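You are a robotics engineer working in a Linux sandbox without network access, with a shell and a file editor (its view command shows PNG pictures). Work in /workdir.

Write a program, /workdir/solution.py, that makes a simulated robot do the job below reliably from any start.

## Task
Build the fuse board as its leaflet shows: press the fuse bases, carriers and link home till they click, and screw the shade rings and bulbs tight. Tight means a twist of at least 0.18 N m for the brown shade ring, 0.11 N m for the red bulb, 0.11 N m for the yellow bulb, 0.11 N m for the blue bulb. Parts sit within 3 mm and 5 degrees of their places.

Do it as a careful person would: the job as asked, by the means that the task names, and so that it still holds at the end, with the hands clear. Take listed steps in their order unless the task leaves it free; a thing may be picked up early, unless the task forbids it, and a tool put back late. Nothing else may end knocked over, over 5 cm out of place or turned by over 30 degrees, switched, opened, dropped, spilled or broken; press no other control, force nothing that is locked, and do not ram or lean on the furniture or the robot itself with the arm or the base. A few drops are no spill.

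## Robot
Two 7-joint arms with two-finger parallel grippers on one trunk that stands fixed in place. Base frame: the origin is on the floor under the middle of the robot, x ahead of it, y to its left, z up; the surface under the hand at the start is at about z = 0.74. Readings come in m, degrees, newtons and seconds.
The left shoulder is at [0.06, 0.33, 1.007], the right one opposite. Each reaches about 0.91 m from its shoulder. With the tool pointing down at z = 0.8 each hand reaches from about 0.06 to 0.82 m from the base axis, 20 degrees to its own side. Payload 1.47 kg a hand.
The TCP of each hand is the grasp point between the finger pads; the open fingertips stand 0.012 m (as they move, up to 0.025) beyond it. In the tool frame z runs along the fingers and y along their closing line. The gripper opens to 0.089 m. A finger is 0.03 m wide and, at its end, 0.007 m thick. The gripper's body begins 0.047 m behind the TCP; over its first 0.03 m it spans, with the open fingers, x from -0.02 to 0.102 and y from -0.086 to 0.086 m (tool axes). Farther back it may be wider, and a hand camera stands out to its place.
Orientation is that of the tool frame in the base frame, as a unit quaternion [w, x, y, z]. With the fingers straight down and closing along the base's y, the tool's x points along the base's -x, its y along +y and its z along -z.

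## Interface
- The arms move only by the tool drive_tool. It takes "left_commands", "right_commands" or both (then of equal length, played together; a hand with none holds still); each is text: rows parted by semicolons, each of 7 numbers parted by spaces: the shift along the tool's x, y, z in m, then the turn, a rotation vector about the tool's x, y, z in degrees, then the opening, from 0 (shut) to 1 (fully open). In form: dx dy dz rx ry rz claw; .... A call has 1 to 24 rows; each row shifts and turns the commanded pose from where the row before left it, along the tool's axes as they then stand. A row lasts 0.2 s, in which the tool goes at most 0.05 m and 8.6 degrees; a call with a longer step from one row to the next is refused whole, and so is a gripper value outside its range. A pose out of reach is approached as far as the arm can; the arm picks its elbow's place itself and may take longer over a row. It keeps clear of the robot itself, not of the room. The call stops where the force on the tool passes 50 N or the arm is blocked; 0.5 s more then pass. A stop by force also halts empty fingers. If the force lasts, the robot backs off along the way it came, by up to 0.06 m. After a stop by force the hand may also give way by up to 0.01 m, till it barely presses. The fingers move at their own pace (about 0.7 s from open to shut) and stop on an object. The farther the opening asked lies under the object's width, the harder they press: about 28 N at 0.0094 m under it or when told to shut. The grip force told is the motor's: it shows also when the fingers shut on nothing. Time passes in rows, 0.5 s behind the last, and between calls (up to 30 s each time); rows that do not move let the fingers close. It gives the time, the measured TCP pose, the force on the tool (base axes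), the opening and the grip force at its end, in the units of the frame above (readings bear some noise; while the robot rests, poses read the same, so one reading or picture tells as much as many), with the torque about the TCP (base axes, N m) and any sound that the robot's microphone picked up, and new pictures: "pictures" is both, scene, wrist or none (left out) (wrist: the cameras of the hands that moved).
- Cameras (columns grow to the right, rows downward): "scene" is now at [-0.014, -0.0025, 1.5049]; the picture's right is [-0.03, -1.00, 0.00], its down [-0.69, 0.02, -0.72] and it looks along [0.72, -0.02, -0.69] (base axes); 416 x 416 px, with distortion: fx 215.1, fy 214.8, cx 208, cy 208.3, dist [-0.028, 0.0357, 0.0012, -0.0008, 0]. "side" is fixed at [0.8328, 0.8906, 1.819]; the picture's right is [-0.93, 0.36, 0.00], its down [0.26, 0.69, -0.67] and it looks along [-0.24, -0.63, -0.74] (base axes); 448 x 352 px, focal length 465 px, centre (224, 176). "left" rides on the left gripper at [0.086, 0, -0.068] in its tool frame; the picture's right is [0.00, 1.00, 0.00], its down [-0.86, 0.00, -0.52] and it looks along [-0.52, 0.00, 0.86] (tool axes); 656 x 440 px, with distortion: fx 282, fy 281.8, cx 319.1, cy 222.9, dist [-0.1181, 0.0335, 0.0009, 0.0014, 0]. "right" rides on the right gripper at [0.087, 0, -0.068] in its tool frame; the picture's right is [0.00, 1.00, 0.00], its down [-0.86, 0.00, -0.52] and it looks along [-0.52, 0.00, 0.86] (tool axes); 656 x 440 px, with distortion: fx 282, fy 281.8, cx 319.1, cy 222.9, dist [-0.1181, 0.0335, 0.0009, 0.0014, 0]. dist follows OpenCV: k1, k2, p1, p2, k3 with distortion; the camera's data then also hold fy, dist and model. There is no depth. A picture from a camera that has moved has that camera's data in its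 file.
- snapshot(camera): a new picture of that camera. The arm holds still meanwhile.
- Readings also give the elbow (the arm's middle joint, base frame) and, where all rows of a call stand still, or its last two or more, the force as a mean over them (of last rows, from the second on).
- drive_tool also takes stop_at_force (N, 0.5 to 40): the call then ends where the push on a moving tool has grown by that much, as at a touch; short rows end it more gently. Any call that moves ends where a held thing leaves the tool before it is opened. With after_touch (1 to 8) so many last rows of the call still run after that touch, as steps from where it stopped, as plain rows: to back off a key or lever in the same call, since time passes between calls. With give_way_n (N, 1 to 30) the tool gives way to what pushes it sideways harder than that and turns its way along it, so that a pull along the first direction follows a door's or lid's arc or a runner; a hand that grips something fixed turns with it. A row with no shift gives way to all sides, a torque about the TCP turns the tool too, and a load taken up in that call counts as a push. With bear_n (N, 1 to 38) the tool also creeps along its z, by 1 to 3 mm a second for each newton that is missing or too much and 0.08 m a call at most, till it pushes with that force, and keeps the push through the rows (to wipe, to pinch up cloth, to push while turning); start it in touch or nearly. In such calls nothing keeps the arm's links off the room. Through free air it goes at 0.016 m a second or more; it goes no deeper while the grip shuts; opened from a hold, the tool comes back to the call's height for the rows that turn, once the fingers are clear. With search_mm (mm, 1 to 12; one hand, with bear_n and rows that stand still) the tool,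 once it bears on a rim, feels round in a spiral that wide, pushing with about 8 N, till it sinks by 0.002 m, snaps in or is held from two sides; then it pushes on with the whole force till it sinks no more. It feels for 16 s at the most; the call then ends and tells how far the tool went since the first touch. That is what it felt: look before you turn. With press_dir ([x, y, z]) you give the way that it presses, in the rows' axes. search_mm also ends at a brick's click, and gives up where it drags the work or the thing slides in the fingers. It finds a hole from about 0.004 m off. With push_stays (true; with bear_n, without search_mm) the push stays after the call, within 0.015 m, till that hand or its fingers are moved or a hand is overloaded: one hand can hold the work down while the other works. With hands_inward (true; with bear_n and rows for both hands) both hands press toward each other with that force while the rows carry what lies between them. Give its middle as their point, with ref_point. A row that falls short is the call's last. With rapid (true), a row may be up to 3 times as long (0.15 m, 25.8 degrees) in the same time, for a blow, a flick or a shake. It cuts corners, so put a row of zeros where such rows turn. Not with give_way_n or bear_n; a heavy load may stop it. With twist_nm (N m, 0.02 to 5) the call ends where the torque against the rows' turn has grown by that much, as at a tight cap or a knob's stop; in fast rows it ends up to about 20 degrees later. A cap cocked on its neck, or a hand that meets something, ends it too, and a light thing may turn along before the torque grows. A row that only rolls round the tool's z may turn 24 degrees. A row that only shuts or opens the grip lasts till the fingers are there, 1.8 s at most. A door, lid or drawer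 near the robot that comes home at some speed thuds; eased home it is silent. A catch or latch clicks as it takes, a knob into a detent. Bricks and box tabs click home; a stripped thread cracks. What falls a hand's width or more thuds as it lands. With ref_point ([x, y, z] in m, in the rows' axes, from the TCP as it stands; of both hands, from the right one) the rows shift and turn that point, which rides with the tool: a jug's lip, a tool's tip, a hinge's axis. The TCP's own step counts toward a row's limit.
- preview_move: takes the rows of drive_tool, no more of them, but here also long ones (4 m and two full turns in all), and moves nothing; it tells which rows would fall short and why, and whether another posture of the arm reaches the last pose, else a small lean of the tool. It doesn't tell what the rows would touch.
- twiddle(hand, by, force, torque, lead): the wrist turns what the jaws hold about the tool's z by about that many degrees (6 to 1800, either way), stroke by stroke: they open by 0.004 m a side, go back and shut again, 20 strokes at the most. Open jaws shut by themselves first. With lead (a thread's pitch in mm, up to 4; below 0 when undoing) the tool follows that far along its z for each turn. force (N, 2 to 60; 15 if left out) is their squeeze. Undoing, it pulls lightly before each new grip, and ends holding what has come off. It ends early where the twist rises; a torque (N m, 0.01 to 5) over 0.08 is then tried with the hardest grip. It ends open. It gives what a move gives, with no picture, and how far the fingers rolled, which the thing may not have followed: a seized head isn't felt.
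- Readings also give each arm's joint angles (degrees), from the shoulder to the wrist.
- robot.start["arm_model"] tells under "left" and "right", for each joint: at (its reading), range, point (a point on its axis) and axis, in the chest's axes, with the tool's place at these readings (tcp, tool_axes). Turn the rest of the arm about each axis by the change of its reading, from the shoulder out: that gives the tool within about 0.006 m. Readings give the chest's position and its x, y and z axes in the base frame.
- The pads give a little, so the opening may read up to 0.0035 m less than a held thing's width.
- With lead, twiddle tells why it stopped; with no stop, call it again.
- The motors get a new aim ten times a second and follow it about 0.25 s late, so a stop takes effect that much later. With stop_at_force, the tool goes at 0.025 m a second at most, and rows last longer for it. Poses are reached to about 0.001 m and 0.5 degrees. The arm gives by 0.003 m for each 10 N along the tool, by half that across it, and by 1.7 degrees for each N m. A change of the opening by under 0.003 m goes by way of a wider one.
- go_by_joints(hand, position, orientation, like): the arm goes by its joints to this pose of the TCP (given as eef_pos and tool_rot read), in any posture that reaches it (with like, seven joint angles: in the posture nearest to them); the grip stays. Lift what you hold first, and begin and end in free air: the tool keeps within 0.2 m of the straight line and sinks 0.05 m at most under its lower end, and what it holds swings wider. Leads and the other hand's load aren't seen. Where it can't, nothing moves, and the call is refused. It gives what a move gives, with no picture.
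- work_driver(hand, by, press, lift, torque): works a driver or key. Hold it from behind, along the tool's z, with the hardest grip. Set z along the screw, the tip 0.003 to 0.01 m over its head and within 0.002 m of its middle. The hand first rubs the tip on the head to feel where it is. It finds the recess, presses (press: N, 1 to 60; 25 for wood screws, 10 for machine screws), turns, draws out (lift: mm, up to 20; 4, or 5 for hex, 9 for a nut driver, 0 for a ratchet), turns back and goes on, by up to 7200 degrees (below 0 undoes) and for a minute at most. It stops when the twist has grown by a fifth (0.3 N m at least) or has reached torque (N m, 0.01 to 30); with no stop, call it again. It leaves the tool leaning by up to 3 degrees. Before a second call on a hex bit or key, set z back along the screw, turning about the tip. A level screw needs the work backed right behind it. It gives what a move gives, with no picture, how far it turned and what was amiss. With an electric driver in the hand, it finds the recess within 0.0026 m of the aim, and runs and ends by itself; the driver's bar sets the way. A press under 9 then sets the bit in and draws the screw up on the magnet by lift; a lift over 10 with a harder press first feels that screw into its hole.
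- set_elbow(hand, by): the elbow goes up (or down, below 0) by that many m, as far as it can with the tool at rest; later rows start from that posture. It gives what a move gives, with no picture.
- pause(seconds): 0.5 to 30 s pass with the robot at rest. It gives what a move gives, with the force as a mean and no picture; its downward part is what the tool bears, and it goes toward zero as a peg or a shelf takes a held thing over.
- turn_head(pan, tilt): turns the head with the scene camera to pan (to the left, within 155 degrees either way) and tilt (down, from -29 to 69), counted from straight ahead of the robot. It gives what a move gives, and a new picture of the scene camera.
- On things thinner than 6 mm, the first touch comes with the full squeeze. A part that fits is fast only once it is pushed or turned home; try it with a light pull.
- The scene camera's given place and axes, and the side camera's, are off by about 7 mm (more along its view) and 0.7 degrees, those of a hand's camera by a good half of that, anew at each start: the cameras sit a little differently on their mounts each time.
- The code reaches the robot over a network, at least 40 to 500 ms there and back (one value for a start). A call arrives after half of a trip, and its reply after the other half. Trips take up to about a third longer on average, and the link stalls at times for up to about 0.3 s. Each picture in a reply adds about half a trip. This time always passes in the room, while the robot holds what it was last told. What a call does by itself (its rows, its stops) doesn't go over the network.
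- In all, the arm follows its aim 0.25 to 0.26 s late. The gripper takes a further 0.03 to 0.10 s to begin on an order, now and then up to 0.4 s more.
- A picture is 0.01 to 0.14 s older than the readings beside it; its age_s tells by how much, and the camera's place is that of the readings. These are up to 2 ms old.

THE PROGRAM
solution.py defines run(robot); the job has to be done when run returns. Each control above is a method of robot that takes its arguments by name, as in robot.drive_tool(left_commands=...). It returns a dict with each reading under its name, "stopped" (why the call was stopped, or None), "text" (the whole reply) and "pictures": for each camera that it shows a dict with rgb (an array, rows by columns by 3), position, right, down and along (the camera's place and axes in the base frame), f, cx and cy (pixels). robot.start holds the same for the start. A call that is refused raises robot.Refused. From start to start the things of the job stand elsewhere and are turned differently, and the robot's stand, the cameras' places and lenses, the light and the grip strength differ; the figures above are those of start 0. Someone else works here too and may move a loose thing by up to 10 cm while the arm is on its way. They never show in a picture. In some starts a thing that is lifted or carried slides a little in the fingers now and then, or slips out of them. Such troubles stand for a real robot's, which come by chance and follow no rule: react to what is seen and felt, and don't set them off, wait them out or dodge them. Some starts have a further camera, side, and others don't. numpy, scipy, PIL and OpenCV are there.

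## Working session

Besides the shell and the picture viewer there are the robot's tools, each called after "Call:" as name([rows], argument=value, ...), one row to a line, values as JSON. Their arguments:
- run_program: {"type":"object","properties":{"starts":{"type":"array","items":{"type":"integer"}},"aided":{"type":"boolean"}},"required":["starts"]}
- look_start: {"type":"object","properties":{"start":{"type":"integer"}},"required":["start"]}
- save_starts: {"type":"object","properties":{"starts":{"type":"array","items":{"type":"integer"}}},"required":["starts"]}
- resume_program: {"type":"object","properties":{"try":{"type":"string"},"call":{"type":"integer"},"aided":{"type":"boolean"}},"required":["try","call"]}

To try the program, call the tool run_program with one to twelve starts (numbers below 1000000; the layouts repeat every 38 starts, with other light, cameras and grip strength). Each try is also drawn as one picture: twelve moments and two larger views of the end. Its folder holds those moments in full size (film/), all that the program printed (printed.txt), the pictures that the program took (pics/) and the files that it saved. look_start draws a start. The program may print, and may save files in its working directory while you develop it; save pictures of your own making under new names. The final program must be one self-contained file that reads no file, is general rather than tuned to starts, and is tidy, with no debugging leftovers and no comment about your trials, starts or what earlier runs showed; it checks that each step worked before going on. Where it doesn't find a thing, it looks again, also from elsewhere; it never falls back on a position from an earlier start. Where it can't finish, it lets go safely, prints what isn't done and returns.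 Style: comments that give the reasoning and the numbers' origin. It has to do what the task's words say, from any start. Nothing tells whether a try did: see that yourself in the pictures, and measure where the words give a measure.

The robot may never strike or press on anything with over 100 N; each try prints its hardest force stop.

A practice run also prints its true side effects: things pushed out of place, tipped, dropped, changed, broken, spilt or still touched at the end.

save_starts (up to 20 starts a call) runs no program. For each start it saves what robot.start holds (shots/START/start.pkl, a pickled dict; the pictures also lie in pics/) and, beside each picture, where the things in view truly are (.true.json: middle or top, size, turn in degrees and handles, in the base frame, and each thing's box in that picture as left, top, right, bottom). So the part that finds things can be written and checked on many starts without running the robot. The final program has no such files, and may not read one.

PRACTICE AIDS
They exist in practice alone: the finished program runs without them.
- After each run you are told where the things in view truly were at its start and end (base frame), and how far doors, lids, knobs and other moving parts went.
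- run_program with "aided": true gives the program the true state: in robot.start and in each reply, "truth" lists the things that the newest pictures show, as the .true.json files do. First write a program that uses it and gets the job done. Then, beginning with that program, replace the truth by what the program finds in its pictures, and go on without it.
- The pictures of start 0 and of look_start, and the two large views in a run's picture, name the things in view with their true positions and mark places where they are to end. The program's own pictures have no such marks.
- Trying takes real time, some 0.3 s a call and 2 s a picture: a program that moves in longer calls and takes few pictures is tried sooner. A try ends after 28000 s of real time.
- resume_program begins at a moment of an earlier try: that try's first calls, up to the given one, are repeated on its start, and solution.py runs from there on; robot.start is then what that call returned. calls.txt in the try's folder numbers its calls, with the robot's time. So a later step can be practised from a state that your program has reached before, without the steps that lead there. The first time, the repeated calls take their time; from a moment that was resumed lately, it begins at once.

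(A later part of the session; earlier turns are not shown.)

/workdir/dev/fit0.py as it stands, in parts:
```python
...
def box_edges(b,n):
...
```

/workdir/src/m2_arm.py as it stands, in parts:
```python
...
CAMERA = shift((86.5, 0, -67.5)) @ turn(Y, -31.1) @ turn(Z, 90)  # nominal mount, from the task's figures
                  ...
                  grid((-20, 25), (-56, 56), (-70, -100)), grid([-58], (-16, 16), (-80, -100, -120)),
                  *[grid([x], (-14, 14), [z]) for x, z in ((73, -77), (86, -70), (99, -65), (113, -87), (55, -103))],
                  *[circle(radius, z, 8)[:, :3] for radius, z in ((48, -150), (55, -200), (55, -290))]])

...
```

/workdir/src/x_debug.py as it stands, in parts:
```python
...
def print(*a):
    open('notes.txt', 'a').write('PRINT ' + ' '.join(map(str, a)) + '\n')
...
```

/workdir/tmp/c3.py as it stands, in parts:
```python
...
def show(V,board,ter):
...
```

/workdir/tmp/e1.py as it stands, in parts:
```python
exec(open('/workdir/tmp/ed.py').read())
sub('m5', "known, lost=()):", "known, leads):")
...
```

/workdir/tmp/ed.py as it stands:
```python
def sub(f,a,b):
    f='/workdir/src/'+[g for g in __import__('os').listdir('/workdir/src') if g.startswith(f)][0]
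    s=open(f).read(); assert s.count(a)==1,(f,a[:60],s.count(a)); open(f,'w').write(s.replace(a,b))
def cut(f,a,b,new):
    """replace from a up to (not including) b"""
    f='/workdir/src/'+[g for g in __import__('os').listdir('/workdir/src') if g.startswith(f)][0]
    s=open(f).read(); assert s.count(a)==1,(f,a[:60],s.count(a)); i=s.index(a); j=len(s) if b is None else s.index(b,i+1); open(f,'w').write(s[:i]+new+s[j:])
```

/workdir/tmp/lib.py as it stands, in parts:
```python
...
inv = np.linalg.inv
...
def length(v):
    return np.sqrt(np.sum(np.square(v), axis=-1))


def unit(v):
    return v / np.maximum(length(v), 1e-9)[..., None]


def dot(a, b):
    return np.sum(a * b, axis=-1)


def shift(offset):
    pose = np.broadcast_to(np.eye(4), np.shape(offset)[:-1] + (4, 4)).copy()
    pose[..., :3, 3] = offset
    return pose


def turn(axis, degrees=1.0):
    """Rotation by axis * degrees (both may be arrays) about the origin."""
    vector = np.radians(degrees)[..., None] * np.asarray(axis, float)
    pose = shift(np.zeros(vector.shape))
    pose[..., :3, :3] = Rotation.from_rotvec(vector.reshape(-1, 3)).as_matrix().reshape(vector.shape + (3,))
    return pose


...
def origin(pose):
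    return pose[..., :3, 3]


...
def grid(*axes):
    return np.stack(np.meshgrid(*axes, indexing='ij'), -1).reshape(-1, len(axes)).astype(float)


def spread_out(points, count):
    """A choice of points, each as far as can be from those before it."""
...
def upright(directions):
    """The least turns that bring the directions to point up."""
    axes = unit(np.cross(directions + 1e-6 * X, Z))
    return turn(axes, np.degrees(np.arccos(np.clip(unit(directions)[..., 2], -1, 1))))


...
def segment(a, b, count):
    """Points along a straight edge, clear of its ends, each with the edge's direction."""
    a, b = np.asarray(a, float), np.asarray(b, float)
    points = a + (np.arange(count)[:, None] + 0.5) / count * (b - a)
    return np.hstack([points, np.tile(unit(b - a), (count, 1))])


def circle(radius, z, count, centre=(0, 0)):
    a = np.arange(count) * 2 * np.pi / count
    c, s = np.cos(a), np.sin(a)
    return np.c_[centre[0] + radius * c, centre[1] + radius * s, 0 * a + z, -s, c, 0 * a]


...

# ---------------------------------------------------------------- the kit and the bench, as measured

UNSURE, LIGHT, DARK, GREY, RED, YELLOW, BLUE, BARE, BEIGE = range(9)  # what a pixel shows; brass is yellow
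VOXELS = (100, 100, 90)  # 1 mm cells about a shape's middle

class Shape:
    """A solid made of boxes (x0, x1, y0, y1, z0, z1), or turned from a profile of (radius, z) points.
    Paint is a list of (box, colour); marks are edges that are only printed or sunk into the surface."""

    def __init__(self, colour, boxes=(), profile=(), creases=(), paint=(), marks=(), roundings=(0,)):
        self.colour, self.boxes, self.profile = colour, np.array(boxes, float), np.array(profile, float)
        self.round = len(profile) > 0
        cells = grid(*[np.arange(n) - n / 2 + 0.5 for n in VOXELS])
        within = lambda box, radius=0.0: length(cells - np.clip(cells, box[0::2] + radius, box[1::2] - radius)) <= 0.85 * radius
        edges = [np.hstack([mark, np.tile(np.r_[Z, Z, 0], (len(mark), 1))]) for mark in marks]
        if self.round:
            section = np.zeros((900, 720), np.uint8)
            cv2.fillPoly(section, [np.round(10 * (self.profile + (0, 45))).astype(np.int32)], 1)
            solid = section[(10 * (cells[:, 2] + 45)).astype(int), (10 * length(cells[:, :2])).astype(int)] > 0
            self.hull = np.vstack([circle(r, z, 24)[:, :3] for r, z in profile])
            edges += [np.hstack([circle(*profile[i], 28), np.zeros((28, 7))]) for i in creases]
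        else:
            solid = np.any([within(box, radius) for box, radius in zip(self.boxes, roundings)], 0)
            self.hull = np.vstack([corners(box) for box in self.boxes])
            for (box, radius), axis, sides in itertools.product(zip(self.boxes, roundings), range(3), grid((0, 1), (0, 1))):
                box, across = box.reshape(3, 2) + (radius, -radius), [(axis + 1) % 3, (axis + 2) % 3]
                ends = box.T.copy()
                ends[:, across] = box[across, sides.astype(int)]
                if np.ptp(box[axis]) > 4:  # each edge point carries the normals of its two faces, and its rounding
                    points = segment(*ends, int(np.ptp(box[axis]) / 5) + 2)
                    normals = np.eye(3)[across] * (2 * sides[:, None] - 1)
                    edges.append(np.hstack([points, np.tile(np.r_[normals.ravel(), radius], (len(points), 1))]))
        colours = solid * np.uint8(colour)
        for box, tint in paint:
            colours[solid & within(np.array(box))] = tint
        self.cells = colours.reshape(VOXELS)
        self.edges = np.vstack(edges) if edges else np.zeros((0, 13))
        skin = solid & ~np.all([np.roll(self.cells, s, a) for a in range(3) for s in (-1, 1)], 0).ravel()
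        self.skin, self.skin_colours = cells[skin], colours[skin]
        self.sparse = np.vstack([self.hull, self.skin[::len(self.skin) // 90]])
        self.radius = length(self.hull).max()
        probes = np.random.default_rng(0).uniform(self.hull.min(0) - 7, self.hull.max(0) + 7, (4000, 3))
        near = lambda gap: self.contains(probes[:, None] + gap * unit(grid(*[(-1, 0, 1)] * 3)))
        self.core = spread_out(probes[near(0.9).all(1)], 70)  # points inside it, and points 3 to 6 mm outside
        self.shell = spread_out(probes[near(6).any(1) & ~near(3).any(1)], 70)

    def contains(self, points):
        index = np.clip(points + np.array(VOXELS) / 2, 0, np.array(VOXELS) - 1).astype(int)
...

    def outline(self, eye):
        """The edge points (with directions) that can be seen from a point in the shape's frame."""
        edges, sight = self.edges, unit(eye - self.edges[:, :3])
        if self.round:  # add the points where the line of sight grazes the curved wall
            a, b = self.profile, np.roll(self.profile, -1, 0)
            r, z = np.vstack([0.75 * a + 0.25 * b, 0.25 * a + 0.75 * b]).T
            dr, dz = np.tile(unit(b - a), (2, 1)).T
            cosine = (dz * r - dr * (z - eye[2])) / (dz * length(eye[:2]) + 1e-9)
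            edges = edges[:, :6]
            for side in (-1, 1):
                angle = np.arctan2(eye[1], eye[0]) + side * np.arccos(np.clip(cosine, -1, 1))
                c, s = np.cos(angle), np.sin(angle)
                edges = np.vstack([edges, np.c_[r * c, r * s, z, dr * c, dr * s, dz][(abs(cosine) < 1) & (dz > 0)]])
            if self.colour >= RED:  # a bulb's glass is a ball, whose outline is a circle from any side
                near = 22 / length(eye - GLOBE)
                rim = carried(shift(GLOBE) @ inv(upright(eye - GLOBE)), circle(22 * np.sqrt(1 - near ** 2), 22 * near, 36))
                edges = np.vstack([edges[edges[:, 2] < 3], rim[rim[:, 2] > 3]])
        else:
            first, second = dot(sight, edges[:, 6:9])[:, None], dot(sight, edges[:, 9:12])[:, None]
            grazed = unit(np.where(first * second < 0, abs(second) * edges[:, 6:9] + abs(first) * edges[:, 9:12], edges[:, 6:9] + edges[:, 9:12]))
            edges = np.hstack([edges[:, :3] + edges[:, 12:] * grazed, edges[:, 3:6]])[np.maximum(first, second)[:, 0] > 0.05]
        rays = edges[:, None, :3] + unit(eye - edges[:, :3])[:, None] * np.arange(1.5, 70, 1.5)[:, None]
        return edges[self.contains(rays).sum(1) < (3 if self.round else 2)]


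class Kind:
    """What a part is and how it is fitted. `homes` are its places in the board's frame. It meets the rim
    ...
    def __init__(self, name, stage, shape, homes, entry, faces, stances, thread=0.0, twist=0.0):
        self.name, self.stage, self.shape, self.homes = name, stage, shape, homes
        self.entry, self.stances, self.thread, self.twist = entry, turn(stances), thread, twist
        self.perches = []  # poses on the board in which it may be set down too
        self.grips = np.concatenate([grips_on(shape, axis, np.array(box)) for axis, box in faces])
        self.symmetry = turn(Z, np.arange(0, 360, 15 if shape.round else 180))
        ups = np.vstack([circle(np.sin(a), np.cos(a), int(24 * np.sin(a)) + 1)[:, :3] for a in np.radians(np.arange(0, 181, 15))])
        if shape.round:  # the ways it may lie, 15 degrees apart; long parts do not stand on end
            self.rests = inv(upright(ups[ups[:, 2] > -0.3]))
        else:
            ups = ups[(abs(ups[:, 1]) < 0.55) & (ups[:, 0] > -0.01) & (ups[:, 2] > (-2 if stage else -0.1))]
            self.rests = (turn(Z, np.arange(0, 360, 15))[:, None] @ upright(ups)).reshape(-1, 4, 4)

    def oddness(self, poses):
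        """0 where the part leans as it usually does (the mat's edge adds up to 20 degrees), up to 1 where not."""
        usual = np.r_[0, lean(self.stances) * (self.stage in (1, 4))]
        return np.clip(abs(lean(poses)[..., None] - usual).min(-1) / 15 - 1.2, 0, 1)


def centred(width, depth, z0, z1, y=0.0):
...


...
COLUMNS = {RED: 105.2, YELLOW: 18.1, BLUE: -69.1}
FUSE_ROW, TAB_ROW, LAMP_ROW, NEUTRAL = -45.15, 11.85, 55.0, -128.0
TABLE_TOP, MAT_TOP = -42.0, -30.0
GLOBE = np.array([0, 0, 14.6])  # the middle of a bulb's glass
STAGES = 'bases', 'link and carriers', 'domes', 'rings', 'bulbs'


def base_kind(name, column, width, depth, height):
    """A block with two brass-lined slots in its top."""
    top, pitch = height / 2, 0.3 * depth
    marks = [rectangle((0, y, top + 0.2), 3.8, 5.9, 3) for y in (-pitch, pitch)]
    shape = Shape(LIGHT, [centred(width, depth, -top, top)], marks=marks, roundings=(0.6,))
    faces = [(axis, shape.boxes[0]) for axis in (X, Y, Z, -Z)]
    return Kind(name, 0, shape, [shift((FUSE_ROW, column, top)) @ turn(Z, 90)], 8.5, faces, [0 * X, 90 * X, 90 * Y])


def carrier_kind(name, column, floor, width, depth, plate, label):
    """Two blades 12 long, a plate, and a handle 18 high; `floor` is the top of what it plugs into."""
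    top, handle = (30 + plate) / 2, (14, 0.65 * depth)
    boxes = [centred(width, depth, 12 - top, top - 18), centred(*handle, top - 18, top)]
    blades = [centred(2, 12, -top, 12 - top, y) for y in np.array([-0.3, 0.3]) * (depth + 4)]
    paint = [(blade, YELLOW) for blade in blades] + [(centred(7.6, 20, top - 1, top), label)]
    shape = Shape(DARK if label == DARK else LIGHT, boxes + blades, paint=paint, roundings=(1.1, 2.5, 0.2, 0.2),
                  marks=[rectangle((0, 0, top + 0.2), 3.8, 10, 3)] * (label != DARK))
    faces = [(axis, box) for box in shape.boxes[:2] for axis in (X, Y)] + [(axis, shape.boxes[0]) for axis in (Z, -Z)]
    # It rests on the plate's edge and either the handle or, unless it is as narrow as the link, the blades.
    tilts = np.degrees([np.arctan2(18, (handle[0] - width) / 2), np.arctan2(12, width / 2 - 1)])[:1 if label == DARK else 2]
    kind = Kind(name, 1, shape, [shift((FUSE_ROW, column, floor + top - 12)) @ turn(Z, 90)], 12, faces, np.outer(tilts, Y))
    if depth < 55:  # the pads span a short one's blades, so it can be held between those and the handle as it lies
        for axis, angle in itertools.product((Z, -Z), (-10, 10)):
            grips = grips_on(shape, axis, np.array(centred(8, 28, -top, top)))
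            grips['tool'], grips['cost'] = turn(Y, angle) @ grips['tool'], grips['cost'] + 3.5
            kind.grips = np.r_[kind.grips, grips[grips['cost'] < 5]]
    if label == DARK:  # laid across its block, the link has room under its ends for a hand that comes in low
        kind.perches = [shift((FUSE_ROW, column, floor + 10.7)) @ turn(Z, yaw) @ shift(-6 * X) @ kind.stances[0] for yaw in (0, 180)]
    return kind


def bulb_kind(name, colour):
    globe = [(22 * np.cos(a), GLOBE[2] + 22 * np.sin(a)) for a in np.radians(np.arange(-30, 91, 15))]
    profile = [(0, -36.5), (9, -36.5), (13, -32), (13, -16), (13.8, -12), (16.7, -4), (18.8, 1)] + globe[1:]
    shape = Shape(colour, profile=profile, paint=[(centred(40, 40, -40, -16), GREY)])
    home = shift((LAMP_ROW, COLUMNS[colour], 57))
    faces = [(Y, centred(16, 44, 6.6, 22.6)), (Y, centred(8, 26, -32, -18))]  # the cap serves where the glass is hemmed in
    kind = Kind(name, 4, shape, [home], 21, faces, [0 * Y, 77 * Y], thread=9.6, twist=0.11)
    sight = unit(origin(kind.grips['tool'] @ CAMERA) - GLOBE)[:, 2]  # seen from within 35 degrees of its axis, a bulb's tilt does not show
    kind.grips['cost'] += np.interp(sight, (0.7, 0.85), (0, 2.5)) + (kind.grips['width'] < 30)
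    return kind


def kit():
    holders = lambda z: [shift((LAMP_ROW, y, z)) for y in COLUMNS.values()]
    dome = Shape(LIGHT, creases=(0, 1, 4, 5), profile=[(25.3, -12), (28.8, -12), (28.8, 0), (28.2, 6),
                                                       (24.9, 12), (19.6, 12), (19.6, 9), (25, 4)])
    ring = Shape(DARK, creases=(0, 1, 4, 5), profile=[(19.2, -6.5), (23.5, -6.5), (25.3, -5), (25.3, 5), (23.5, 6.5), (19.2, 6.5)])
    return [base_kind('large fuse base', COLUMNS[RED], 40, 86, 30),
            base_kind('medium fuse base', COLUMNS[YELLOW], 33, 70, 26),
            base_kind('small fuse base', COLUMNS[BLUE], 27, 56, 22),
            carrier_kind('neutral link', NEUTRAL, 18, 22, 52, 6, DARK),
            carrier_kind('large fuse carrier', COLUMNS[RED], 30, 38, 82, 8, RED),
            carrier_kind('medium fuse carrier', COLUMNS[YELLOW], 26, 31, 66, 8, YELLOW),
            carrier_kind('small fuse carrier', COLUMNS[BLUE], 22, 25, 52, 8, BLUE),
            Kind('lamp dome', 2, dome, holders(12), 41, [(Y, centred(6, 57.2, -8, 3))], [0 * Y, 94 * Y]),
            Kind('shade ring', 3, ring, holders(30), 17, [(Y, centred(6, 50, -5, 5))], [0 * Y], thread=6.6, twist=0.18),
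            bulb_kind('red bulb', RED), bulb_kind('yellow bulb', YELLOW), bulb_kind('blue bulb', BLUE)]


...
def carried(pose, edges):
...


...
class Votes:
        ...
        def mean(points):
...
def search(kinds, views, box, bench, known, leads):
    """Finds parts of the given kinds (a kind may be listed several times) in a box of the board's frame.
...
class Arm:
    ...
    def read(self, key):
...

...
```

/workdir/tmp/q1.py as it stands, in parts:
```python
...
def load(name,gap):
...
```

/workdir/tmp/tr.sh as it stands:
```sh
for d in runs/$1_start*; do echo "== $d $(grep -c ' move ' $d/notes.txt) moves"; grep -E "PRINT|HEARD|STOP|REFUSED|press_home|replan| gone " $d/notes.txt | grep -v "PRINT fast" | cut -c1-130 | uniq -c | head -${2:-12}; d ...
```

```bash
cd /workdir; bash tmp/tr.sh 029 14 | grep -v REFUSED; grep -h " twists " runs/029_start3[0-3]/notes.txt | cut -c1-170 | head -30
```

```text
== runs/029_start25 17 moves
      1 195 press_home large fuse base False [ 0.6   0.43 -8.02]
== runs/029_start26 17 moves
== runs/029_start30 20 moves
      1 PRINT Trying again: the yellow bulb is not where it was
== runs/029_start31 17 moves
== runs/029_start32 18 moves
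      1 PRINT Trying again: the medium fuse carrier did not go in
      1 232 replan False 0.46
== runs/029_start33 19 moves
      1 PRINT Trying again: the large fuse base is not where it was
== runs/029_start34 19 moves
      1 PRINT Trying again: the large fuse carrier did not go in
      1 211 replan False 3.00
      1 230 press_home large fuse base False [ 0.51  0.07 -8.07]
      1 279 press_home medium fuse base False [ 0.26  0.07 -7.97]
      1 PRINT Trying again: the small fuse carrier did not go in
      1 316 replan False 0.66
      1 335 press_home small fuse base False [ 0.67 -0.5  -7.87]
== runs/029_start35 19 moves
== runs/029_start36 18 moves
      1 268 HEARD heard: pop
      1 272 press_home small fuse carrier True [ 0.07 -0.09 -7.74]
386 twists 300.00 -0.01 [-0.08  0.08  0.03  0.08  0.06  0.11  0.11  0.04  0.09  0.06  0.1   0.1   0.11] [ 0.4 -1.3 -1.1]
410 twists 742.50 0.01 [-0.    0.05  0.06  0.05  0.03  0.06  0.06  0.05  0.05  0.03  0.08  0.05  0.05] [ 0.1 -0.1  0.1]
428 twists 952.50 -0.00 [-0.05  0.05  0.1   0.13  0.18  0.3   0.26  0.35  0.42  0.42  0.57] [-1.9 -0.5  1.6]
499 twists 960.00 0.02 [-0.16  0.15  0.2   0.27  0.25  0.25  0.36  0.38  0.45] [-0.4 -1.2 -1.2]
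576 twists 990.00 0.03 [-0.16  0.18  0.27  0.36  0.45] [-1.3 -0.5  0.8]
637 twists 720.00 -0.02 [-0.14  0.19  0.18  0.16  0.21  0.16  0.19  0.21  0.33  0.38] [-0.9 -1.1 -0.2]
730 twists 720.00 0.02 [-0.17  0.21  0.7 ] [-2.4 -0.8 -0.4]
798 twists 810.00 -0.03 [-0.12  0.2   0.26  0.41] [1.2 0.  0.1]
369 twists 300.00 -0.03 [-0.08  0.1   0.1   0.07  0.06  0.09  0.03  0.06  0.02  0.06  0.05  0.1   0.06] [-1.   0.5 -0.3]
397 twists 877.50 0.02 [-0.05  0.05  0.    0.02  0.01  0.05  0.05  0.03  0.09  0.05  0.04  0.07  0.07] [ 0.7 -0.5 -0.9]
403 twists 945.00 0.02 [-0.33  0.39  0.57] [ 2.6 -3.2 -0.4]
451 twists 300.00 0.01 [-0.1   0.07  0.08  0.08  0.1   0.12  0.12  0.08  0.09  0.11  0.11  0.11  0.11] [-0.3  0.6  0.5]
479 twists 885.00 0.00 [-0.02  0.02  0.04  0.04 -0.    0.04  0.07  0.11  0.04  0.08  0.08  0.1   0.12] [ 0.5  0.4 -0.4]
495 twists 930.00 0.01 [-0.09  0.11  0.2   0.07  0.26  0.32  0.34  0.32  0.22  0.2   0.18  0.3   0.49] [0.7 0.  0. ]
545 twists 300.00 0.02 [-0.05  0.05  0.04  0.07  0.09  0.04  0.13  0.05  0.05  0.09  0.11  0.12  0.12] [-0.7 -1.  -0.1]
569 twists 750.00 0.01 [-0.09  0.03  0.06  0.08  0.05  0.08  0.05  0.08  0.06  0.07  0.08  0.12  0.1 ] [-0.4  0.8  0.6]
581 twists 997.50 -0.01 [-0.2   0.3   0.31  0.27  0.52] [ 2.  -0.2  0.7]
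635 twists 750.00 0.03 [-0.2   0.18  0.21  0.2   0.19  0.17  0.65] [ 0.4 -0.5  0.2]
693 twists 750.00 0.03 [-0.2   0.17  0.2   0.17  0.17  0.21  0.2   0.77] [ 0.8 -0.9  0.4]
747 twists 750.00 0.01 [-0.2   0.19  0.22  0.16  0.17  0.19  0.25  0.64] [0.6 0.3 0.6]
415 twists 600.00 0.05 [-0.06  0.09  0.03  0.06  0.06  0.06  0.09  0.09  0.11  0.15  0.1   0.12  0.12] [0.  0.  0.5]
439 twists 945.00 -0.01 [-0.18  0.41  0.43  0.41  0.38  0.36  0.36  0.35  0.31  0.15  0.29  0.25  0.22] [-0.1  0.8  0.3]
445 twists 1057.50 0.10 [0.06 0.43 0.59] [-1.2 -1.2  0.1]
499 twists 450.00 -0.01 [-0.06  0.08  0.05  0.07  0.11  0.08  0.08  0.05  0.1   0.06  0.13  0.12  0.07] [-0.4  0.2  0.7]
514 twists 885.00 0.03 [-0.28  0.32  0.39  0.51] [-4.6  1.   1.4]
579 twists 900.00 0.02 [-0.22  0.22  0.23  0.28  0.31  0.34  0.32  0.34  0.2   0.28  0.06  0.11  0.17] [-1.6 -0.1  0.4]
594 twists 1005.00 -0.07 [-0.28  0.18  0.29  0.22  0.19  0.18  0.08  0.05  0.1   0.35  0.31  0.48] [ 0.   0.7 -0.1]
653 twists 750.00 -0.02 [-0.18  0.15  0.19  0.18  0.2   0.21  0.19  0.38] [ 0.3 -0.9 -0.1]
714 twists 750.00 -0.03 [-0.15  0.14  0.15  0.2   0.21  0.19  0.17  0.27  0.38] [-0.2 -0.1  0.8]
778 twists 720.00 -0.01 [-0.18  0.19  0.21  0.2   0.18  0.19  0.17  0.22  0.26  0.38] [-0.9 -0.8 -0.2]
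```

View /workdir/runs/029_start26/film.png

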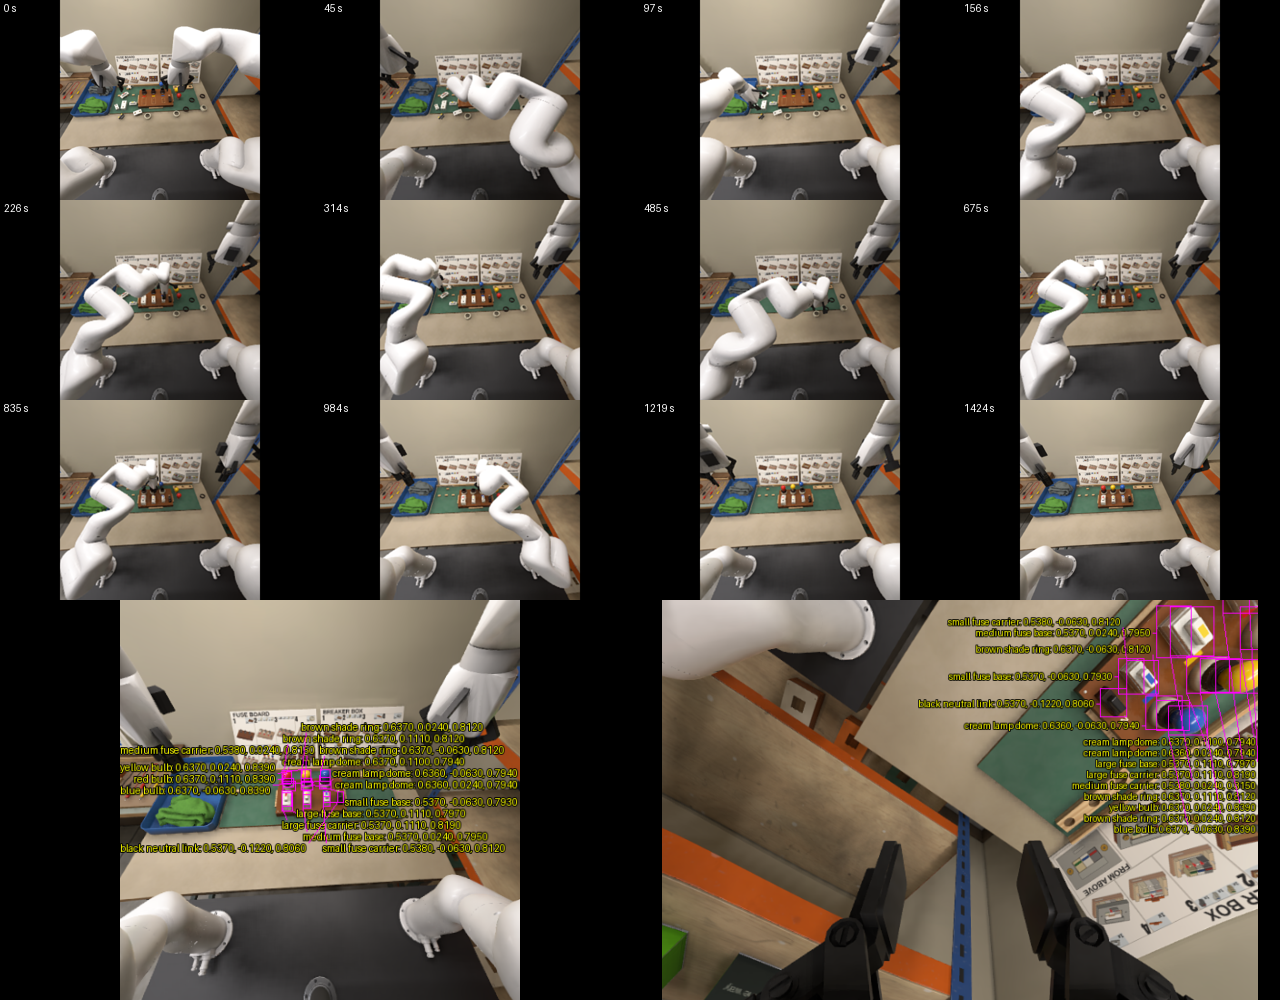

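```bash
cd /workdir && python3 - <<'EOF'
import glob,re,collections
import numpy as np
fin=collections.defaultdict(list); turned=collections.defaultdict(list)
for f in sorted(glob.glob('runs/02[4589]_start*/notes.txt')):
    L=open(f).read().split('\n'); kind=None; last=None
    for l in L:
        m=re.search(r' move (.*?) (left|right) ',l)
        if m: kind='ring' if 'ring' in m[1] else 'bulb' if 'bulb' in m[1] else None
        m=re.search(r'twists ([\d.]+) \S+ \[(.*?)\]',l)
        if m: last=float(m[2].split()[-1])
        m=re.search(r'turned ([\d.]+)',l)
        if m: fin[kind].append(last); turned[kind].append((float(m[1]),f[5:16]))
for k in fin:
    print(k,len(fin[k]),np.percentile(fin[k],[0,10,50,90,100]).round(2)); t=sorted(turned[k]); print(t[:8],t[len(t)//2],t[-4:])
EOF
grep -h "Trying again" runs/02[4589]_start*/notes.txt | sort | uniq -c | sort -rn; grep -h -o "heard:[^|]*" runs/02[4589]_start*/replies.txt | sed 's/[0-9.]//g' | sort | uniq -c | sort -rn | head -20; awk 'length>120' tmp/lib.py | wc -l; wc tmp/lib.py
```

```text
ring 102 [0.43 0.45 0.49 0.61 0.74]
[(960.0, '029_start36'), (967.5, '024_start1/'), (967.5, '024_start4/'), (967.5, '025_start15'), (967.5, '025_start15'), (975.0, '025_start13'), (975.0, '028_start29'), (982.5, '025_start21')] (1027.5, '025_start20') [(1087.5, '028_start29'), (1095.0, '029_start34'), (1102.5, '029_start32'), (1140.0, '028_start17')]
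bulb 98 [0.36 0.38 0.5  0.72 0.9 ]
[(780.0, '025_start15'), (795.0, '024_start2/'), (802.5, '025_start19'), (810.0, '024_start10'), (810.0, '024_start9/'), (810.0, '025_start13'), (817.5, '024_start1/'), (817.5, '024_start1/')] (832.5, '025_start14') [(855.0, '029_start35'), (870.0, '025_start18'), (870.0, '025_start18'), (885.0, '029_start35')]
     42 PRINT Trying again: the right arm did not get through
     36 PRINT Trying again: no clear way for the right arm
      8 PRINT Trying again: no clear way for the left arm
      4 PRINT Trying again: the medium fuse carrier did not go in
      2 PRINT Trying again: the yellow bulb is not where it was
      2 PRINT Trying again: the small fuse carrier did not go in
      2 PRINT Trying again: the small fuse base is not where it was
      2 PRINT Trying again: the shade ring is not where it was
      2 PRINT Trying again: the red bulb did not go in
      2 PRINT Trying again: the medium fuse base slipped out of the fingers
      2 PRINT Trying again: the large fuse carrier is not where it was
      2 PRINT Trying again: the lamp dome is not where it was
      1 PRINT Trying again: the small fuse carrier has slid too far in the fingers
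      1 PRINT Trying again: the neutral link is not where it was
      1 PRINT Trying again: the medium fuse carrier slipped out of the fingers
      1 PRINT Trying again: the large fuse carrier slipped out of the fingers
      1 PRINT Trying again: the large fuse carrier did not go in
      1 PRINT Trying again: the large fuse base is not where it was
      1 PRINT Trying again: the fingers did not get hold of the shade ring
      1 PRINT Trying again: the fingers did not get hold of the neutral link
      1 PRINT Trying again: the fingers did not get hold of the medium fuse carrier
      1 PRINT Trying again: the fingers did not get hold of the large fuse base
      1 PRINT Trying again: the fingers did not get hold of the lamp dome
    250 heard: snap 
      9 heard: snap, pop 
      3 heard: pop 
      3 heard: pop
      1 heard: snap, snap 
53
  1821  13079 104570 tmp/lib.py
```

```bash
cd /workdir && grep -n -B6 -A8 "snap, pop" runs/029_start25/replies.txt | cut -c1-260; sed -n '/move large fuse carrier/,/move medium fuse carrier/p' runs/029_start25/notes.txt | cut -c1-160;  sed -n '/move large fuse carrier/,/move lamp/p' runs/029_start34/notes.txt | cut -c1-160
```

```text
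220-178 pause {'seconds': 0.5} time_s: 335.1
221-179 snapshot {'camera': 'left'} taken
222-180 drive_tool {'stop_at_force': 4} time_s: 337.4 | left joints allow a turn about the tool's z of: [190.0, -190.0]
223-      way [ -0.91  -0.02 -12.73] n 1 err [-0.59  0.62  0.53] [-0.22 -0.    0.13] F [-1.  -0.2 -0.8] T [-0.03 -0.01  0.01] gap 13.9
224-181 drive_tool {'stop_at_force': 3} time_s: 340.0 | left joints allow a turn about the tool's z of: [190.0, -190.0] | stopped in row 10 (left hand): the force on the tool changed by as much as was asked; the commanded pose now lies on the row's line, as fa
225-      way [  0.59  -0.62 -27.53] n 1 err [ 0.91  0.02 21.23] [-0.22  0.11  0.25] F [ 0.5 -0.1 -0.8] T [-0.02  0.    0.06] gap 13.9
226:182 drive_tool {'stop_at_force': 18} time_s: 343.0 | left joints allow a turn about the tool's z of: [190.0, -190.0] | heard: snap, pop | stopped in row 11 (left hand): the force on the tool changed by as much as was asked; the commanded pose now lies on t
227-      way [  0.   0. -35.] n 1 err [ 0.  -0.3 26.4] [ 0.12  0.11 -0.46] F [0.3 0.1 0.4] T [-0.03  0.08  0.03] gap 13.9
228-183 drive_tool {'stop_at_force': 30} time_s: 345.6 | left joints allow a turn about the tool's z of: [200.0, -190.0] | heard: snap | stopped in row 9 (left hand): the force on the tool changed by as much as was asked; the commanded pose now lies on the row
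229-      way [  0.   0. -35.] n 1 err [ 0.4 -0.1 34.9] [-0.   -0.23  0.  ] F [-0.1 -0.7  0.1] T [-0.01 -0.04  0.05] gap 13.9
230-184 drive_tool {} time_s: 346.7 | left joints allow a turn about the tool's z of: [200.0, -190.0]
231-      way [0. 0. 0.] n 1 err [-1.   0.2  0. ] [0. 0. 0.] F [-0.1  0.5 -0.3] T [ 0.   -0.03 -0.01] gap 21.1
232-185 drive_tool {} time_s: 348.5 | left joints allow a turn about the tool's z of: [190.0, -190.0]
233-      way [-0.6  0.1 50. ] n 1 err [ 0.6 -1.5  0. ] [-0.   -0.11  0.  ] F [ 0.1  0.5 -0.9] T [ 0.03  0.01 -0.01] gap 21.1
234-186 go_by_joints {'hand': 'left'} time_s: 350.5
166 move large fuse carrier left 14.00 0.00 0.00 False 0.02 0.00
170 confirm 0.77 (0.13 0.06)
173 gap -0.10
179 grip 0.57 [0.54 0.12 0.15] [ 0.01 -0.69  0.05]
181 lowered [0.91 0.02 8.73] [ 0.5 -0.1 -0.8]
182 pressed 18 [537.3 110.3 850.5] False [0.3 0.1 0.4]
183 pressed 30 [537.7 110.2 850.4] True [-0.1 -0.7  0.1]
189 board 0.68 [ 0.39 -0.66  0.  ] 0.16
189 seat 0.71 [-0.    0.03  1.46] 0.15
194 pressed 18 [537.7 110.  862.6] False [-1.5  1.2  2.9]
195 pressed 30 [538.  110.1 862.5] False [-0.3  0.7  0. ]
195 press_home large fuse base False [ 0.6   0.43 -8.02]
196 move medium fuse carrier left 14.00 0.00 0.00 False 0.02 0.00
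193 move large fuse carrier left 14.00 0.00 0.00 False 0.02 0.00
197 confirm 0.78 (0.39 0.11)
200 gap 0.00
206 grip 0.66 [-0.64  0.05  0.19] [-0.   -0.32  0.02]
208 lowered [ 0.37 -0.04  8.83] [ 0.8  1.3 -1.9]
209 pressed 18 [538.9 110.1 850.8] False [1.6 0.  0. ]
210 pressed 30 [538.9 110.  850.8] False [ 1.4 -0.1  0. ]
PRINT Trying again: the large fuse carrier did not go in
211 replan False 3.00
214 grip 0.66 [-0.09  0.01  0.02] [ 0.01 -0.24 -0.  ]
216 lowered [-0.78  0.25  3.31] [ 0.2  0.  -2.3]
217 pressed 18 [537.  110.4 850.8] False [ 2.2  0.3 -3. ]
218 pressed 30 [537.8 110.2 850.8] True [-0.8 -0.1  0.2]
224 board 0.72 [-0.4  0.1  0. ] 0.20
224 seat 0.75 [ 0.   -0.01  0.62] 0.32
229 pressed 18 [537.  110.5 862.3] False [0.4 0.3 0.5]
230 pressed 30 [537.  110.3 862.3] False [ 0.4 -0.3  1.9]
230 press_home large fuse base False [ 0.51  0.07 -8.07]
231 move medium fuse carrier left 66.00 14.09 100.00 True 12.25 0.00
235 confirm 0.52 (0.30 0.22)
238 gap 0.10
240 REFUSED go_by_joints it found no way there; nothing moved
245 grip 0.69 [-1.26  0.04  1.64] [-0.   -3.96  0.01]
247 down [ 0.88  0.37 -0.81]
249 move medium fuse carrier left 14.00 39.61 0.00 False 1.30 0.00
255 confirm 0.67 (0.67 0.18)
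258 gap 0.00
263 grip 0.47 [ 0.25  0.08 -0.19] [0.01 0.42 0.02]
265 lowered [0.04 0.48 7.62] [ 0.9 -0.3  0. ]
266 pressed 18 [537.6  23.4 847.5] False [ 0.8 -0.1  0.4]
267 pressed 30 [537.4  23.2 847.3] True [0.1 1.3 0.6]
273 board 0.64 [0.78 0.04 0.  ] 0.06
273 seat 0.71 [-0.   -0.01  1.38] 0.11
278 pressed 18 [537.6  23.  858.4] False [-0.5 -0.4 -0.3]
279 pressed 30 [537.9  23.2 858.4] False [0.6 0.  1.6]
279 press_home medium fuse base False [ 0.26  0.07 -7.97]
280 move small fuse carrier left 52.00 5.59 100.00 True 10.53 0.00
284 confirm 0.62 (0.10 0.35)
287 gap 0.00
293 grip 0.69 [-0.54  0.01  0.38] [-0.01 -1.49  0.02]
295 down [-0.37 -0.42 -0.74]
297 move small fuse carrier left 14.00 46.22 0.00 False 1.76 0.00
302 confirm 0.67 (1.30 0.42)
305 gap 0.20
310 grip 0.58 [-1.66  0.03 -0.64] [-0.01  0.48  0.02]
312 lowered [ 0.48  0.03 11.48] [-0.1  1.  -0.6]
313 searched [0.28 0.53 1.78] False
314 pressed 18 [540.2 -64.4 841.3] False [ 0.3 -0.3  0.5]
315 pressed 30 [540.7 -64.2 842.1] False [0.  0.8 2. ]
PRINT Trying again: the small fuse carrier did not go in
316 replan False 0.66
319 grip 0.63 [ 2.58  0.01 -1.99] [ 0.    0.71 -0.  ]
322 grip 0.62 [ 0.06  0.01 -0.1 ] [ 0.   -0.03 -0.  ]
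324 lowered [ 0.28  0.02 11.04] [-0.7 -0.5  0.4]
325 searched [-3.52  1.12  2.24] True
330 board 0.70 [-0.68 -0.16  0.  ] -0.16
330 seat 0.55 [ 0.    0.05 -0.61] 0.38
334 pressed 18 [537.6 -64.6 854.6] False [-0.4 -0.2  0.4]
335 pressed 30 [537.9 -64.6 854.5] False [-0.4  1.   1.3]
335 press_home small fuse base False [ 0.67 -0.5  -7.87]
336 move lamp dome left 57.20 0.00 0.00 False 0.00 0.00
```

```bash
cd /workdir && grep -E "^(208|209|210|217|218|266|267|313|314|315|325) " runs/029_start34/replies.txt | sed 's/left joints allow.*\] |//' | cut -c1-200; for f in src/m*.py; do awk -v f=$f 'length>120 && !/\.note\(/ {print f":"NR": "length}' $f; done | tr '\n' ' '
```

```text
208 drive_tool {'stop_at_force': 3} time_s: 350.9 |  stopped in row 9 (left hand): the force on the tool changed by as much as was asked; the commanded pose now lies on the row's line, as far along as
209 drive_tool {'stop_at_force': 18} time_s: 353.9 |  heard: snap, pop | stopped in row 12 (left hand): the force on the tool changed by as much as was asked; the commanded pose now lies on the row's 
210 drive_tool {'stop_at_force': 30} time_s: 356.4 |  stopped in row 9 (left hand): the force on the tool changed by as much as was asked; the commanded pose now lies on the row's line, as far along a
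217 drive_tool {'stop_at_force': 18} time_s: 370.5 |  stopped in row 8 (left hand): the force on the tool changed by as much as was asked; the commanded pose now lies on the row's line, as far along a
218 drive_tool {'stop_at_force': 30} time_s: 373.0 |  heard: snap | stopped in row 9 (left hand): the force on the tool changed by as much as was asked; the commanded pose now lies on the row's line, 
266 drive_tool {'stop_at_force': 18} time_s: 465.2 |  heard: snap, pop | stopped in row 10 (left hand): the force on the tool changed by as much as was asked; the commanded pose now lies on the row's 
267 drive_tool {'stop_at_force': 30} time_s: 467.9 |  heard: snap | stopped in row 9 (left hand): the force on the tool changed by as much as was asked; the commanded pose now lies on the row's line, 
313 drive_tool {'bear_n': 12, 'press_dir': [0.00999570012899613, 0.0020199394018179458, 0.9999480015599532], 'search_mm': 3} time_s: 551.6 |  stopped in row 2 (left hand): it sank and bears again, or 
314 drive_tool {'stop_at_force': 18} time_s: 554.0 |  heard: snap, pop | stopped in row 8 (left hand): the force on the tool changed by as much as was asked; the commanded pose now lies on the row's l
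315 drive_tool {'stop_at_force': 30} time_s: 556.7 |  stopped in row 10 (left hand): the force on the tool changed by as much as was asked; the commanded pose now lies on the row's line, as far along 
325 drive_tool {'bear_n': 12, 'press_dir': [0.01599896006759561, 1.5998960067595612e-05, 0.9998720083194594], 'search_mm': 3} time_s: 580.5 |  heard: snap | stopped in row 2 (left hand): it sank and b
src/m1_models.py:16: 128 src/m1_models.py:27: 124 src/m1_models.py:68: 123 src/m1_models.py:72: 146 src/m1_models.py:73: 125 src/m1_models.py:89: 130 src/m1_models.py:133: 124 src/m1_models.py:134: 123 src/m1_models.py:141: 133 src/m1_models.py:150: 123 src/m1_models.py:152: 139 src/m1_models.py:161: 131 src/m2_arm.py:19: 122 src/m4_view.py:41: 122 src/m4_view.py:48: 133 src/m4_view.py:95: 135 src/m4_view.py:98: 124 src/m4_view.py:100: 123 src/m4_view.py:104: 132 src/m5_find.py:154: 130 src/m5_find.py:179: 127 src/m5_find.py:220: 126 src/m5_find.py:246: 135 src/m5_find.py:248: 134 src/m5_find.py:252: 125 src/m5_find.py:253: 142 src/m6_motion.py:53: 122 src/m6_motion.py:73: 140 src/m6_motion.py:75: 125 src/m6_motion.py:140: 128 src/m6_motion.py:166: 126 src/m6_motion.py:167: 127 src/m6_motion.py:175: 129 src/m7_plan.py:21: 134 src/m7_plan.py:29: 132 src/m7_plan.py:30: 129 src/m7_plan.py:32: 142 src/m7_plan.py:33: 129 src/m7_plan.py:104: 131 src/m8_job.py:6: 126 src/m8_job.py:54: 125 src/m8_job.py:111: 131 src/m8_job.py:152: 134 src/m8_job.py:163: 139 src/m8_job.py:164: 133 src/m8_job.py:165: 122 src/m8_job.py:174: 135 src/m8_job.py:176: 126 src/m8_job.py:212: 136 src/m8_job.py:248: 130 src/m8_job.py:341: 124 src/m8_job.py:362: 129 
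```

```bash
cd /workdir && cp -r src tmp/src_029 && python3 - <<'EOF'
import pickle,glob,numpy as np
C=np.array([c for f in glob.glob('runs/029_start*/state*.pk')[::20] for c in pickle.load(open(f,'rb'))['colours'] if c is not None]); print(C.mean(0),C.std(0))
exec(open('/workdir/tmp/ed.py').read())
# ---- m1
sub('m1','''        within = lambda box, radius=0.0: length(cells - np.clip(cells, box[0::2] + radius, box[1::2] - radius)) <= 0.85 * radius
        edges = [''','''
        def within(box, radius=0.0):
            return length(cells - np.clip(cells, box[0::2] + radius, box[1::2] - radius)) <= 0.85 * radius

        edges = [''')
cut('m1','            for (box, radius), axis, sides in itertools.product','        colours = solid','''            for box, radius in zip(self.boxes, roundings):
                edges += box_edges(box.reshape(3, 2) + (radius, -radius), radius)
''')
sub('m1','''class Shape:
''','''def box_edges(box, rounding):
    """Points on a box's edges, each with the edge's direction, the normals of its two faces, and its rounding."""
    edges = []
    for axis, sides in itertools.product(range(3), grid((0, 1), (0, 1))):
        ends, across, span = box.T.copy(), [(axis + 1) % 3, (axis + 2) % 3], np.ptp(box[axis])
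        ends[:, across] = box[across, sides.astype(int)]
        if span > 4:  # shorter ones span too few pixels to be found
            points, normals = segment(*ends, int(span / 5) + 2), np.eye(3)[across] * (2 * sides[:, None] - 1)
            edges.append(np.hstack([points, np.tile(np.r_[normals.ravel(), rounding], (len(points), 1))]))
    return edges


class Shape:
''')
sub('m1','''        near = lambda gap: self.contains(probes[:, None] + gap * unit(grid(*[(-1, 0, 1)] * 3)))
        self.core = spread_out(probes[near(0.9).all(1)], 70)  # points inside it, and points 3 to 6 mm outside
        self.shell = spread_out(probes[near(6).any(1) & ~near(3).any(1)], 70)
''','''        near = {gap: self.contains(probes[:, None] + gap * unit(grid(*[(-1, 0, 1)] * 3))) for gap in (0.9, 3, 6)}
        self.core = spread_out(probes[near[0.9].all(1)], 70)  # points inside it, and points 3 to 6 mm outside
        self.shell = spread_out(probes[near[6].any(1) & ~near[3].any(1)], 70)
''')
sub('m1','''        self.radius = length(self.hull).max()
''','')
cut('m1','                near = 22 / length(eye - GLOBE)','        return edges[self.contains(rays)','''                near = GLOBE_RADIUS / length(eye - GLOBE)
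                rim = circle(GLOBE_RADIUS * np.sqrt(1 - near ** 2), GLOBE_RADIUS * near, 36)
                rim = carried(shift(GLOBE) @ inv(upright(eye - GLOBE)), rim)
                edges = np.vstack([edges[edges[:, 2] < 3], rim[rim[:, 2] > 3]])
        else:  # a rounded edge shows where the line of sight grazes it, or else along its middle
            normals = edges[:, 6:9], edges[:, 9:12]
            first, second = (dot(sight, normal)[:, None] for normal in normals)
            grazed = np.where(first * second < 0, abs(second) * normals[0] + abs(first) * normals[1], sum(normals))
            edges = np.hstack([edges[:, :3] + edges[:, 12:] * unit(grazed), edges[:, 3:6]])
            edges = edges[np.maximum(first, second)[:, 0] > 0.05]
        rays = edges[:, None, :3] + unit(eye - edges[:, :3])[:, None] * np.arange(1.5, 70, 1.5)[:, None]
''')
sub('m1','''        ups = np.vstack([circle(np.sin(a), np.cos(a), int(24 * np.sin(a)) + 1)[:, :3] for a in np.radians(np.arange(0, 181, 15))])
''','''        tilts = np.radians(np.arange(0, 181, 15))
        ups = np.vstack([circle(np.sin(a), np.cos(a), int(24 * np.sin(a)) + 1)[:, :3] for a in tilts])
''')
sub('m1','''GLOBE = np.array([0, 0, 14.6])  # the middle of a bulb's glass''','''GLOBE, GLOBE_RADIUS = np.array([0, 0, 14.6]), 22.0  # a bulb's glass, in the bulb's frame''')
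sub('m1','''STAGES = 'bases', 'link and carriers', 'domes', 'rings', 'bulbs'
''','''STAGES = 'bases', 'link and carriers', 'domes', 'rings', 'bulbs'  # the leaflet's steps
BASE, CARRIER, DOME, RING, BULB = range(5)
''')
sub('m1','(ups[:, 2] > (-2 if stage else -0.1))]','(ups[:, 2] > (-0.1 if stage == BASE else -2))]')
sub('m1','(self.stage in (1, 4))','(self.stage in (CARRIER, BULB))')
sub('m1','''    return Kind(name, 0, shape, [shift((FUSE_ROW, column, top)) @ turn(Z, 90)], 8.5, faces, [0 * X, 90 * X, 90 * Y])''','''    return Kind(name, BASE, shape, [shift((FUSE_ROW, column, top)) @ turn(Z, 90)], 8.5, faces, [0 * X, 90 * X, 90 * Y])''')
cut('m1','    # It rests on the plate\'s edge','    if depth < 55','''    # It rests on the plate's edge and either the handle or, unless it is as narrow as the link, the blades.
    tilts = np.degrees([np.arctan2(18, (handle[0] - width) / 2), np.arctan2(12, width / 2 - 1)])
    home = shift((FUSE_ROW, column, floor + top - 12)) @ turn(Z, 90)
    kind = Kind(name, CARRIER, shape, [home], 12, faces, np.outer(tilts[:1] if label == DARK else tilts, Y))
''')
sub('m1','''        kind.perches = [shift((FUSE_ROW, column, floor + 10.7)) @ turn(Z, yaw) @ shift(-6 * X) @ kind.stances[0] for yaw in (0, 180)]
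''','''        kind.perches = shift((FUSE_ROW, column, floor + 10.7)) @ turn(Z, (0, 180)) @ shift(-6 * X) @ kind.stances[0]
''')
cut('m1','    globe = [(22 * np.cos(a)','    return kind\n\n\ndef kit','''    """A metal cap, a neck and a ball of glass. It is gripped by the glass, or by the cap where that is hemmed in."""
    globe = [GLOBE_RADIUS * np.array([np.cos(a), np.sin(a)]) + GLOBE[1:] for a in np.radians(np.arange(-15, 91, 15))]
    profile = [(0, -36.5), (9, -36.5), (13, -32), (13, -16), (13.8, -12), (16.7, -4), (18.8, 1)] + globe
    shape = Shape(colour, profile=profile, paint=[(centred(40, 40, -40, -16), GREY)])
    home = shift((LAMP_ROW, COLUMNS[colour], 57))
    faces = [(Y, centred(16, 44, 6.6, 22.6)), (Y, centred(8, 26, -32, -18))]
    kind = Kind(name, BULB, shape, [home], 21, faces, [0 * Y, 77 * Y], thread=9.6, twist=0.11)
    # Seen from within 35 degrees of its axis, a held bulb hides its cap, and then its tilt does not show.
    sight = unit(origin(kind.grips['tool'] @ CAMERA) - GLOBE)[:, 2]
    kind.grips['cost'] += np.interp(sight, (0.7, 0.85), (0, 2.5)) + (kind.grips['width'] < 30)
''')
cut('m1','    holders = lambda z','    return [base_kind','''    """All kinds of part, in the order in which they are fitted. The twists are the task's."""
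    holders = shift([(LAMP_ROW, y, 0) for y in COLUMNS.values()])
    dome = Shape(LIGHT, creases=(0, 1, 4, 5), profile=[(25.3, -12), (28.8, -12), (28.8, 0), (28.2, 6),
                                                       (24.9, 12), (19.6, 12), (19.6, 9), (25, 4)])
    ring = Shape(DARK, creases=(0, 1, 4, 5), profile=[(19.2, -6.5), (23.5, -6.5), (25.3, -5),
                                                      (25.3, 5), (23.5, 6.5), (19.2, 6.5)])
''')
cut('m1',"            Kind('lamp dome'","            bulb_kind('red bulb'","""            Kind('lamp dome', DOME, dome, list(shift(12 * Z) @ holders), 41, [(Y, centred(6, 57.2, -8, 3))],
                 [0 * Y, 94 * Y]),
            Kind('shade ring', RING, ring, list(shift(30 * Z) @ holders), 17, [(Y, centred(6, 50, -5, 5))],
                 [0 * Y], thread=6.6, twist=0.18),
""")
sub('m1','''# ---------------------------------------------------------------- the kit and the bench, as measured
''','''# ---------------------------------------------------------------- the kit and the bench
# All sizes in this section are those of the things themselves, measured in close pictures and by touch.
''')
# ---- m2
sub('m2','''                  *[grid([x], (-14, 14), [z]) for x, z in ((73, -77), (86, -70), (99, -65), (113, -87), (55, -103))],
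''','''                  *[grid([x], (-14, 14), [z]) for x, z in ((73, -77), (86, -70), (99, -65), (113, -87), (55, -103))],
''')
EOF
grep -n "\.radius\|perches" src/*.py; awk 'length>120' src/m2_arm.py
```

```text
[ 0.11197325 -0.18832254  5.0438027 ] [0.03107634 0.02599112 0.14036986]
src/m1_models.py:98:        self.perches = []  # poses on the board in which it may be set down too
src/m1_models.py:156:        kind.perches = shift((FUSE_ROW, column, floor + 10.7)) @ turn(Z, (0, 180)) @ shift(-6 * X) @ kind.stances[0]
src/m7_plan.py:77:    poses = [board @ perch for perch in kind.perches]
src/m8_job.py:164:        margin = 0.03 if arm.missed else 0.22 if arm.part.kind.perches else 0.12  # the black link hardly shows between black fingers
PALM = np.vstack([grid((-20, 0, 18, 36), np.linspace(-52, 52, 7), [-47]), grid((-28, 37), np.linspace(-50, 50, 5), [-85]),
```

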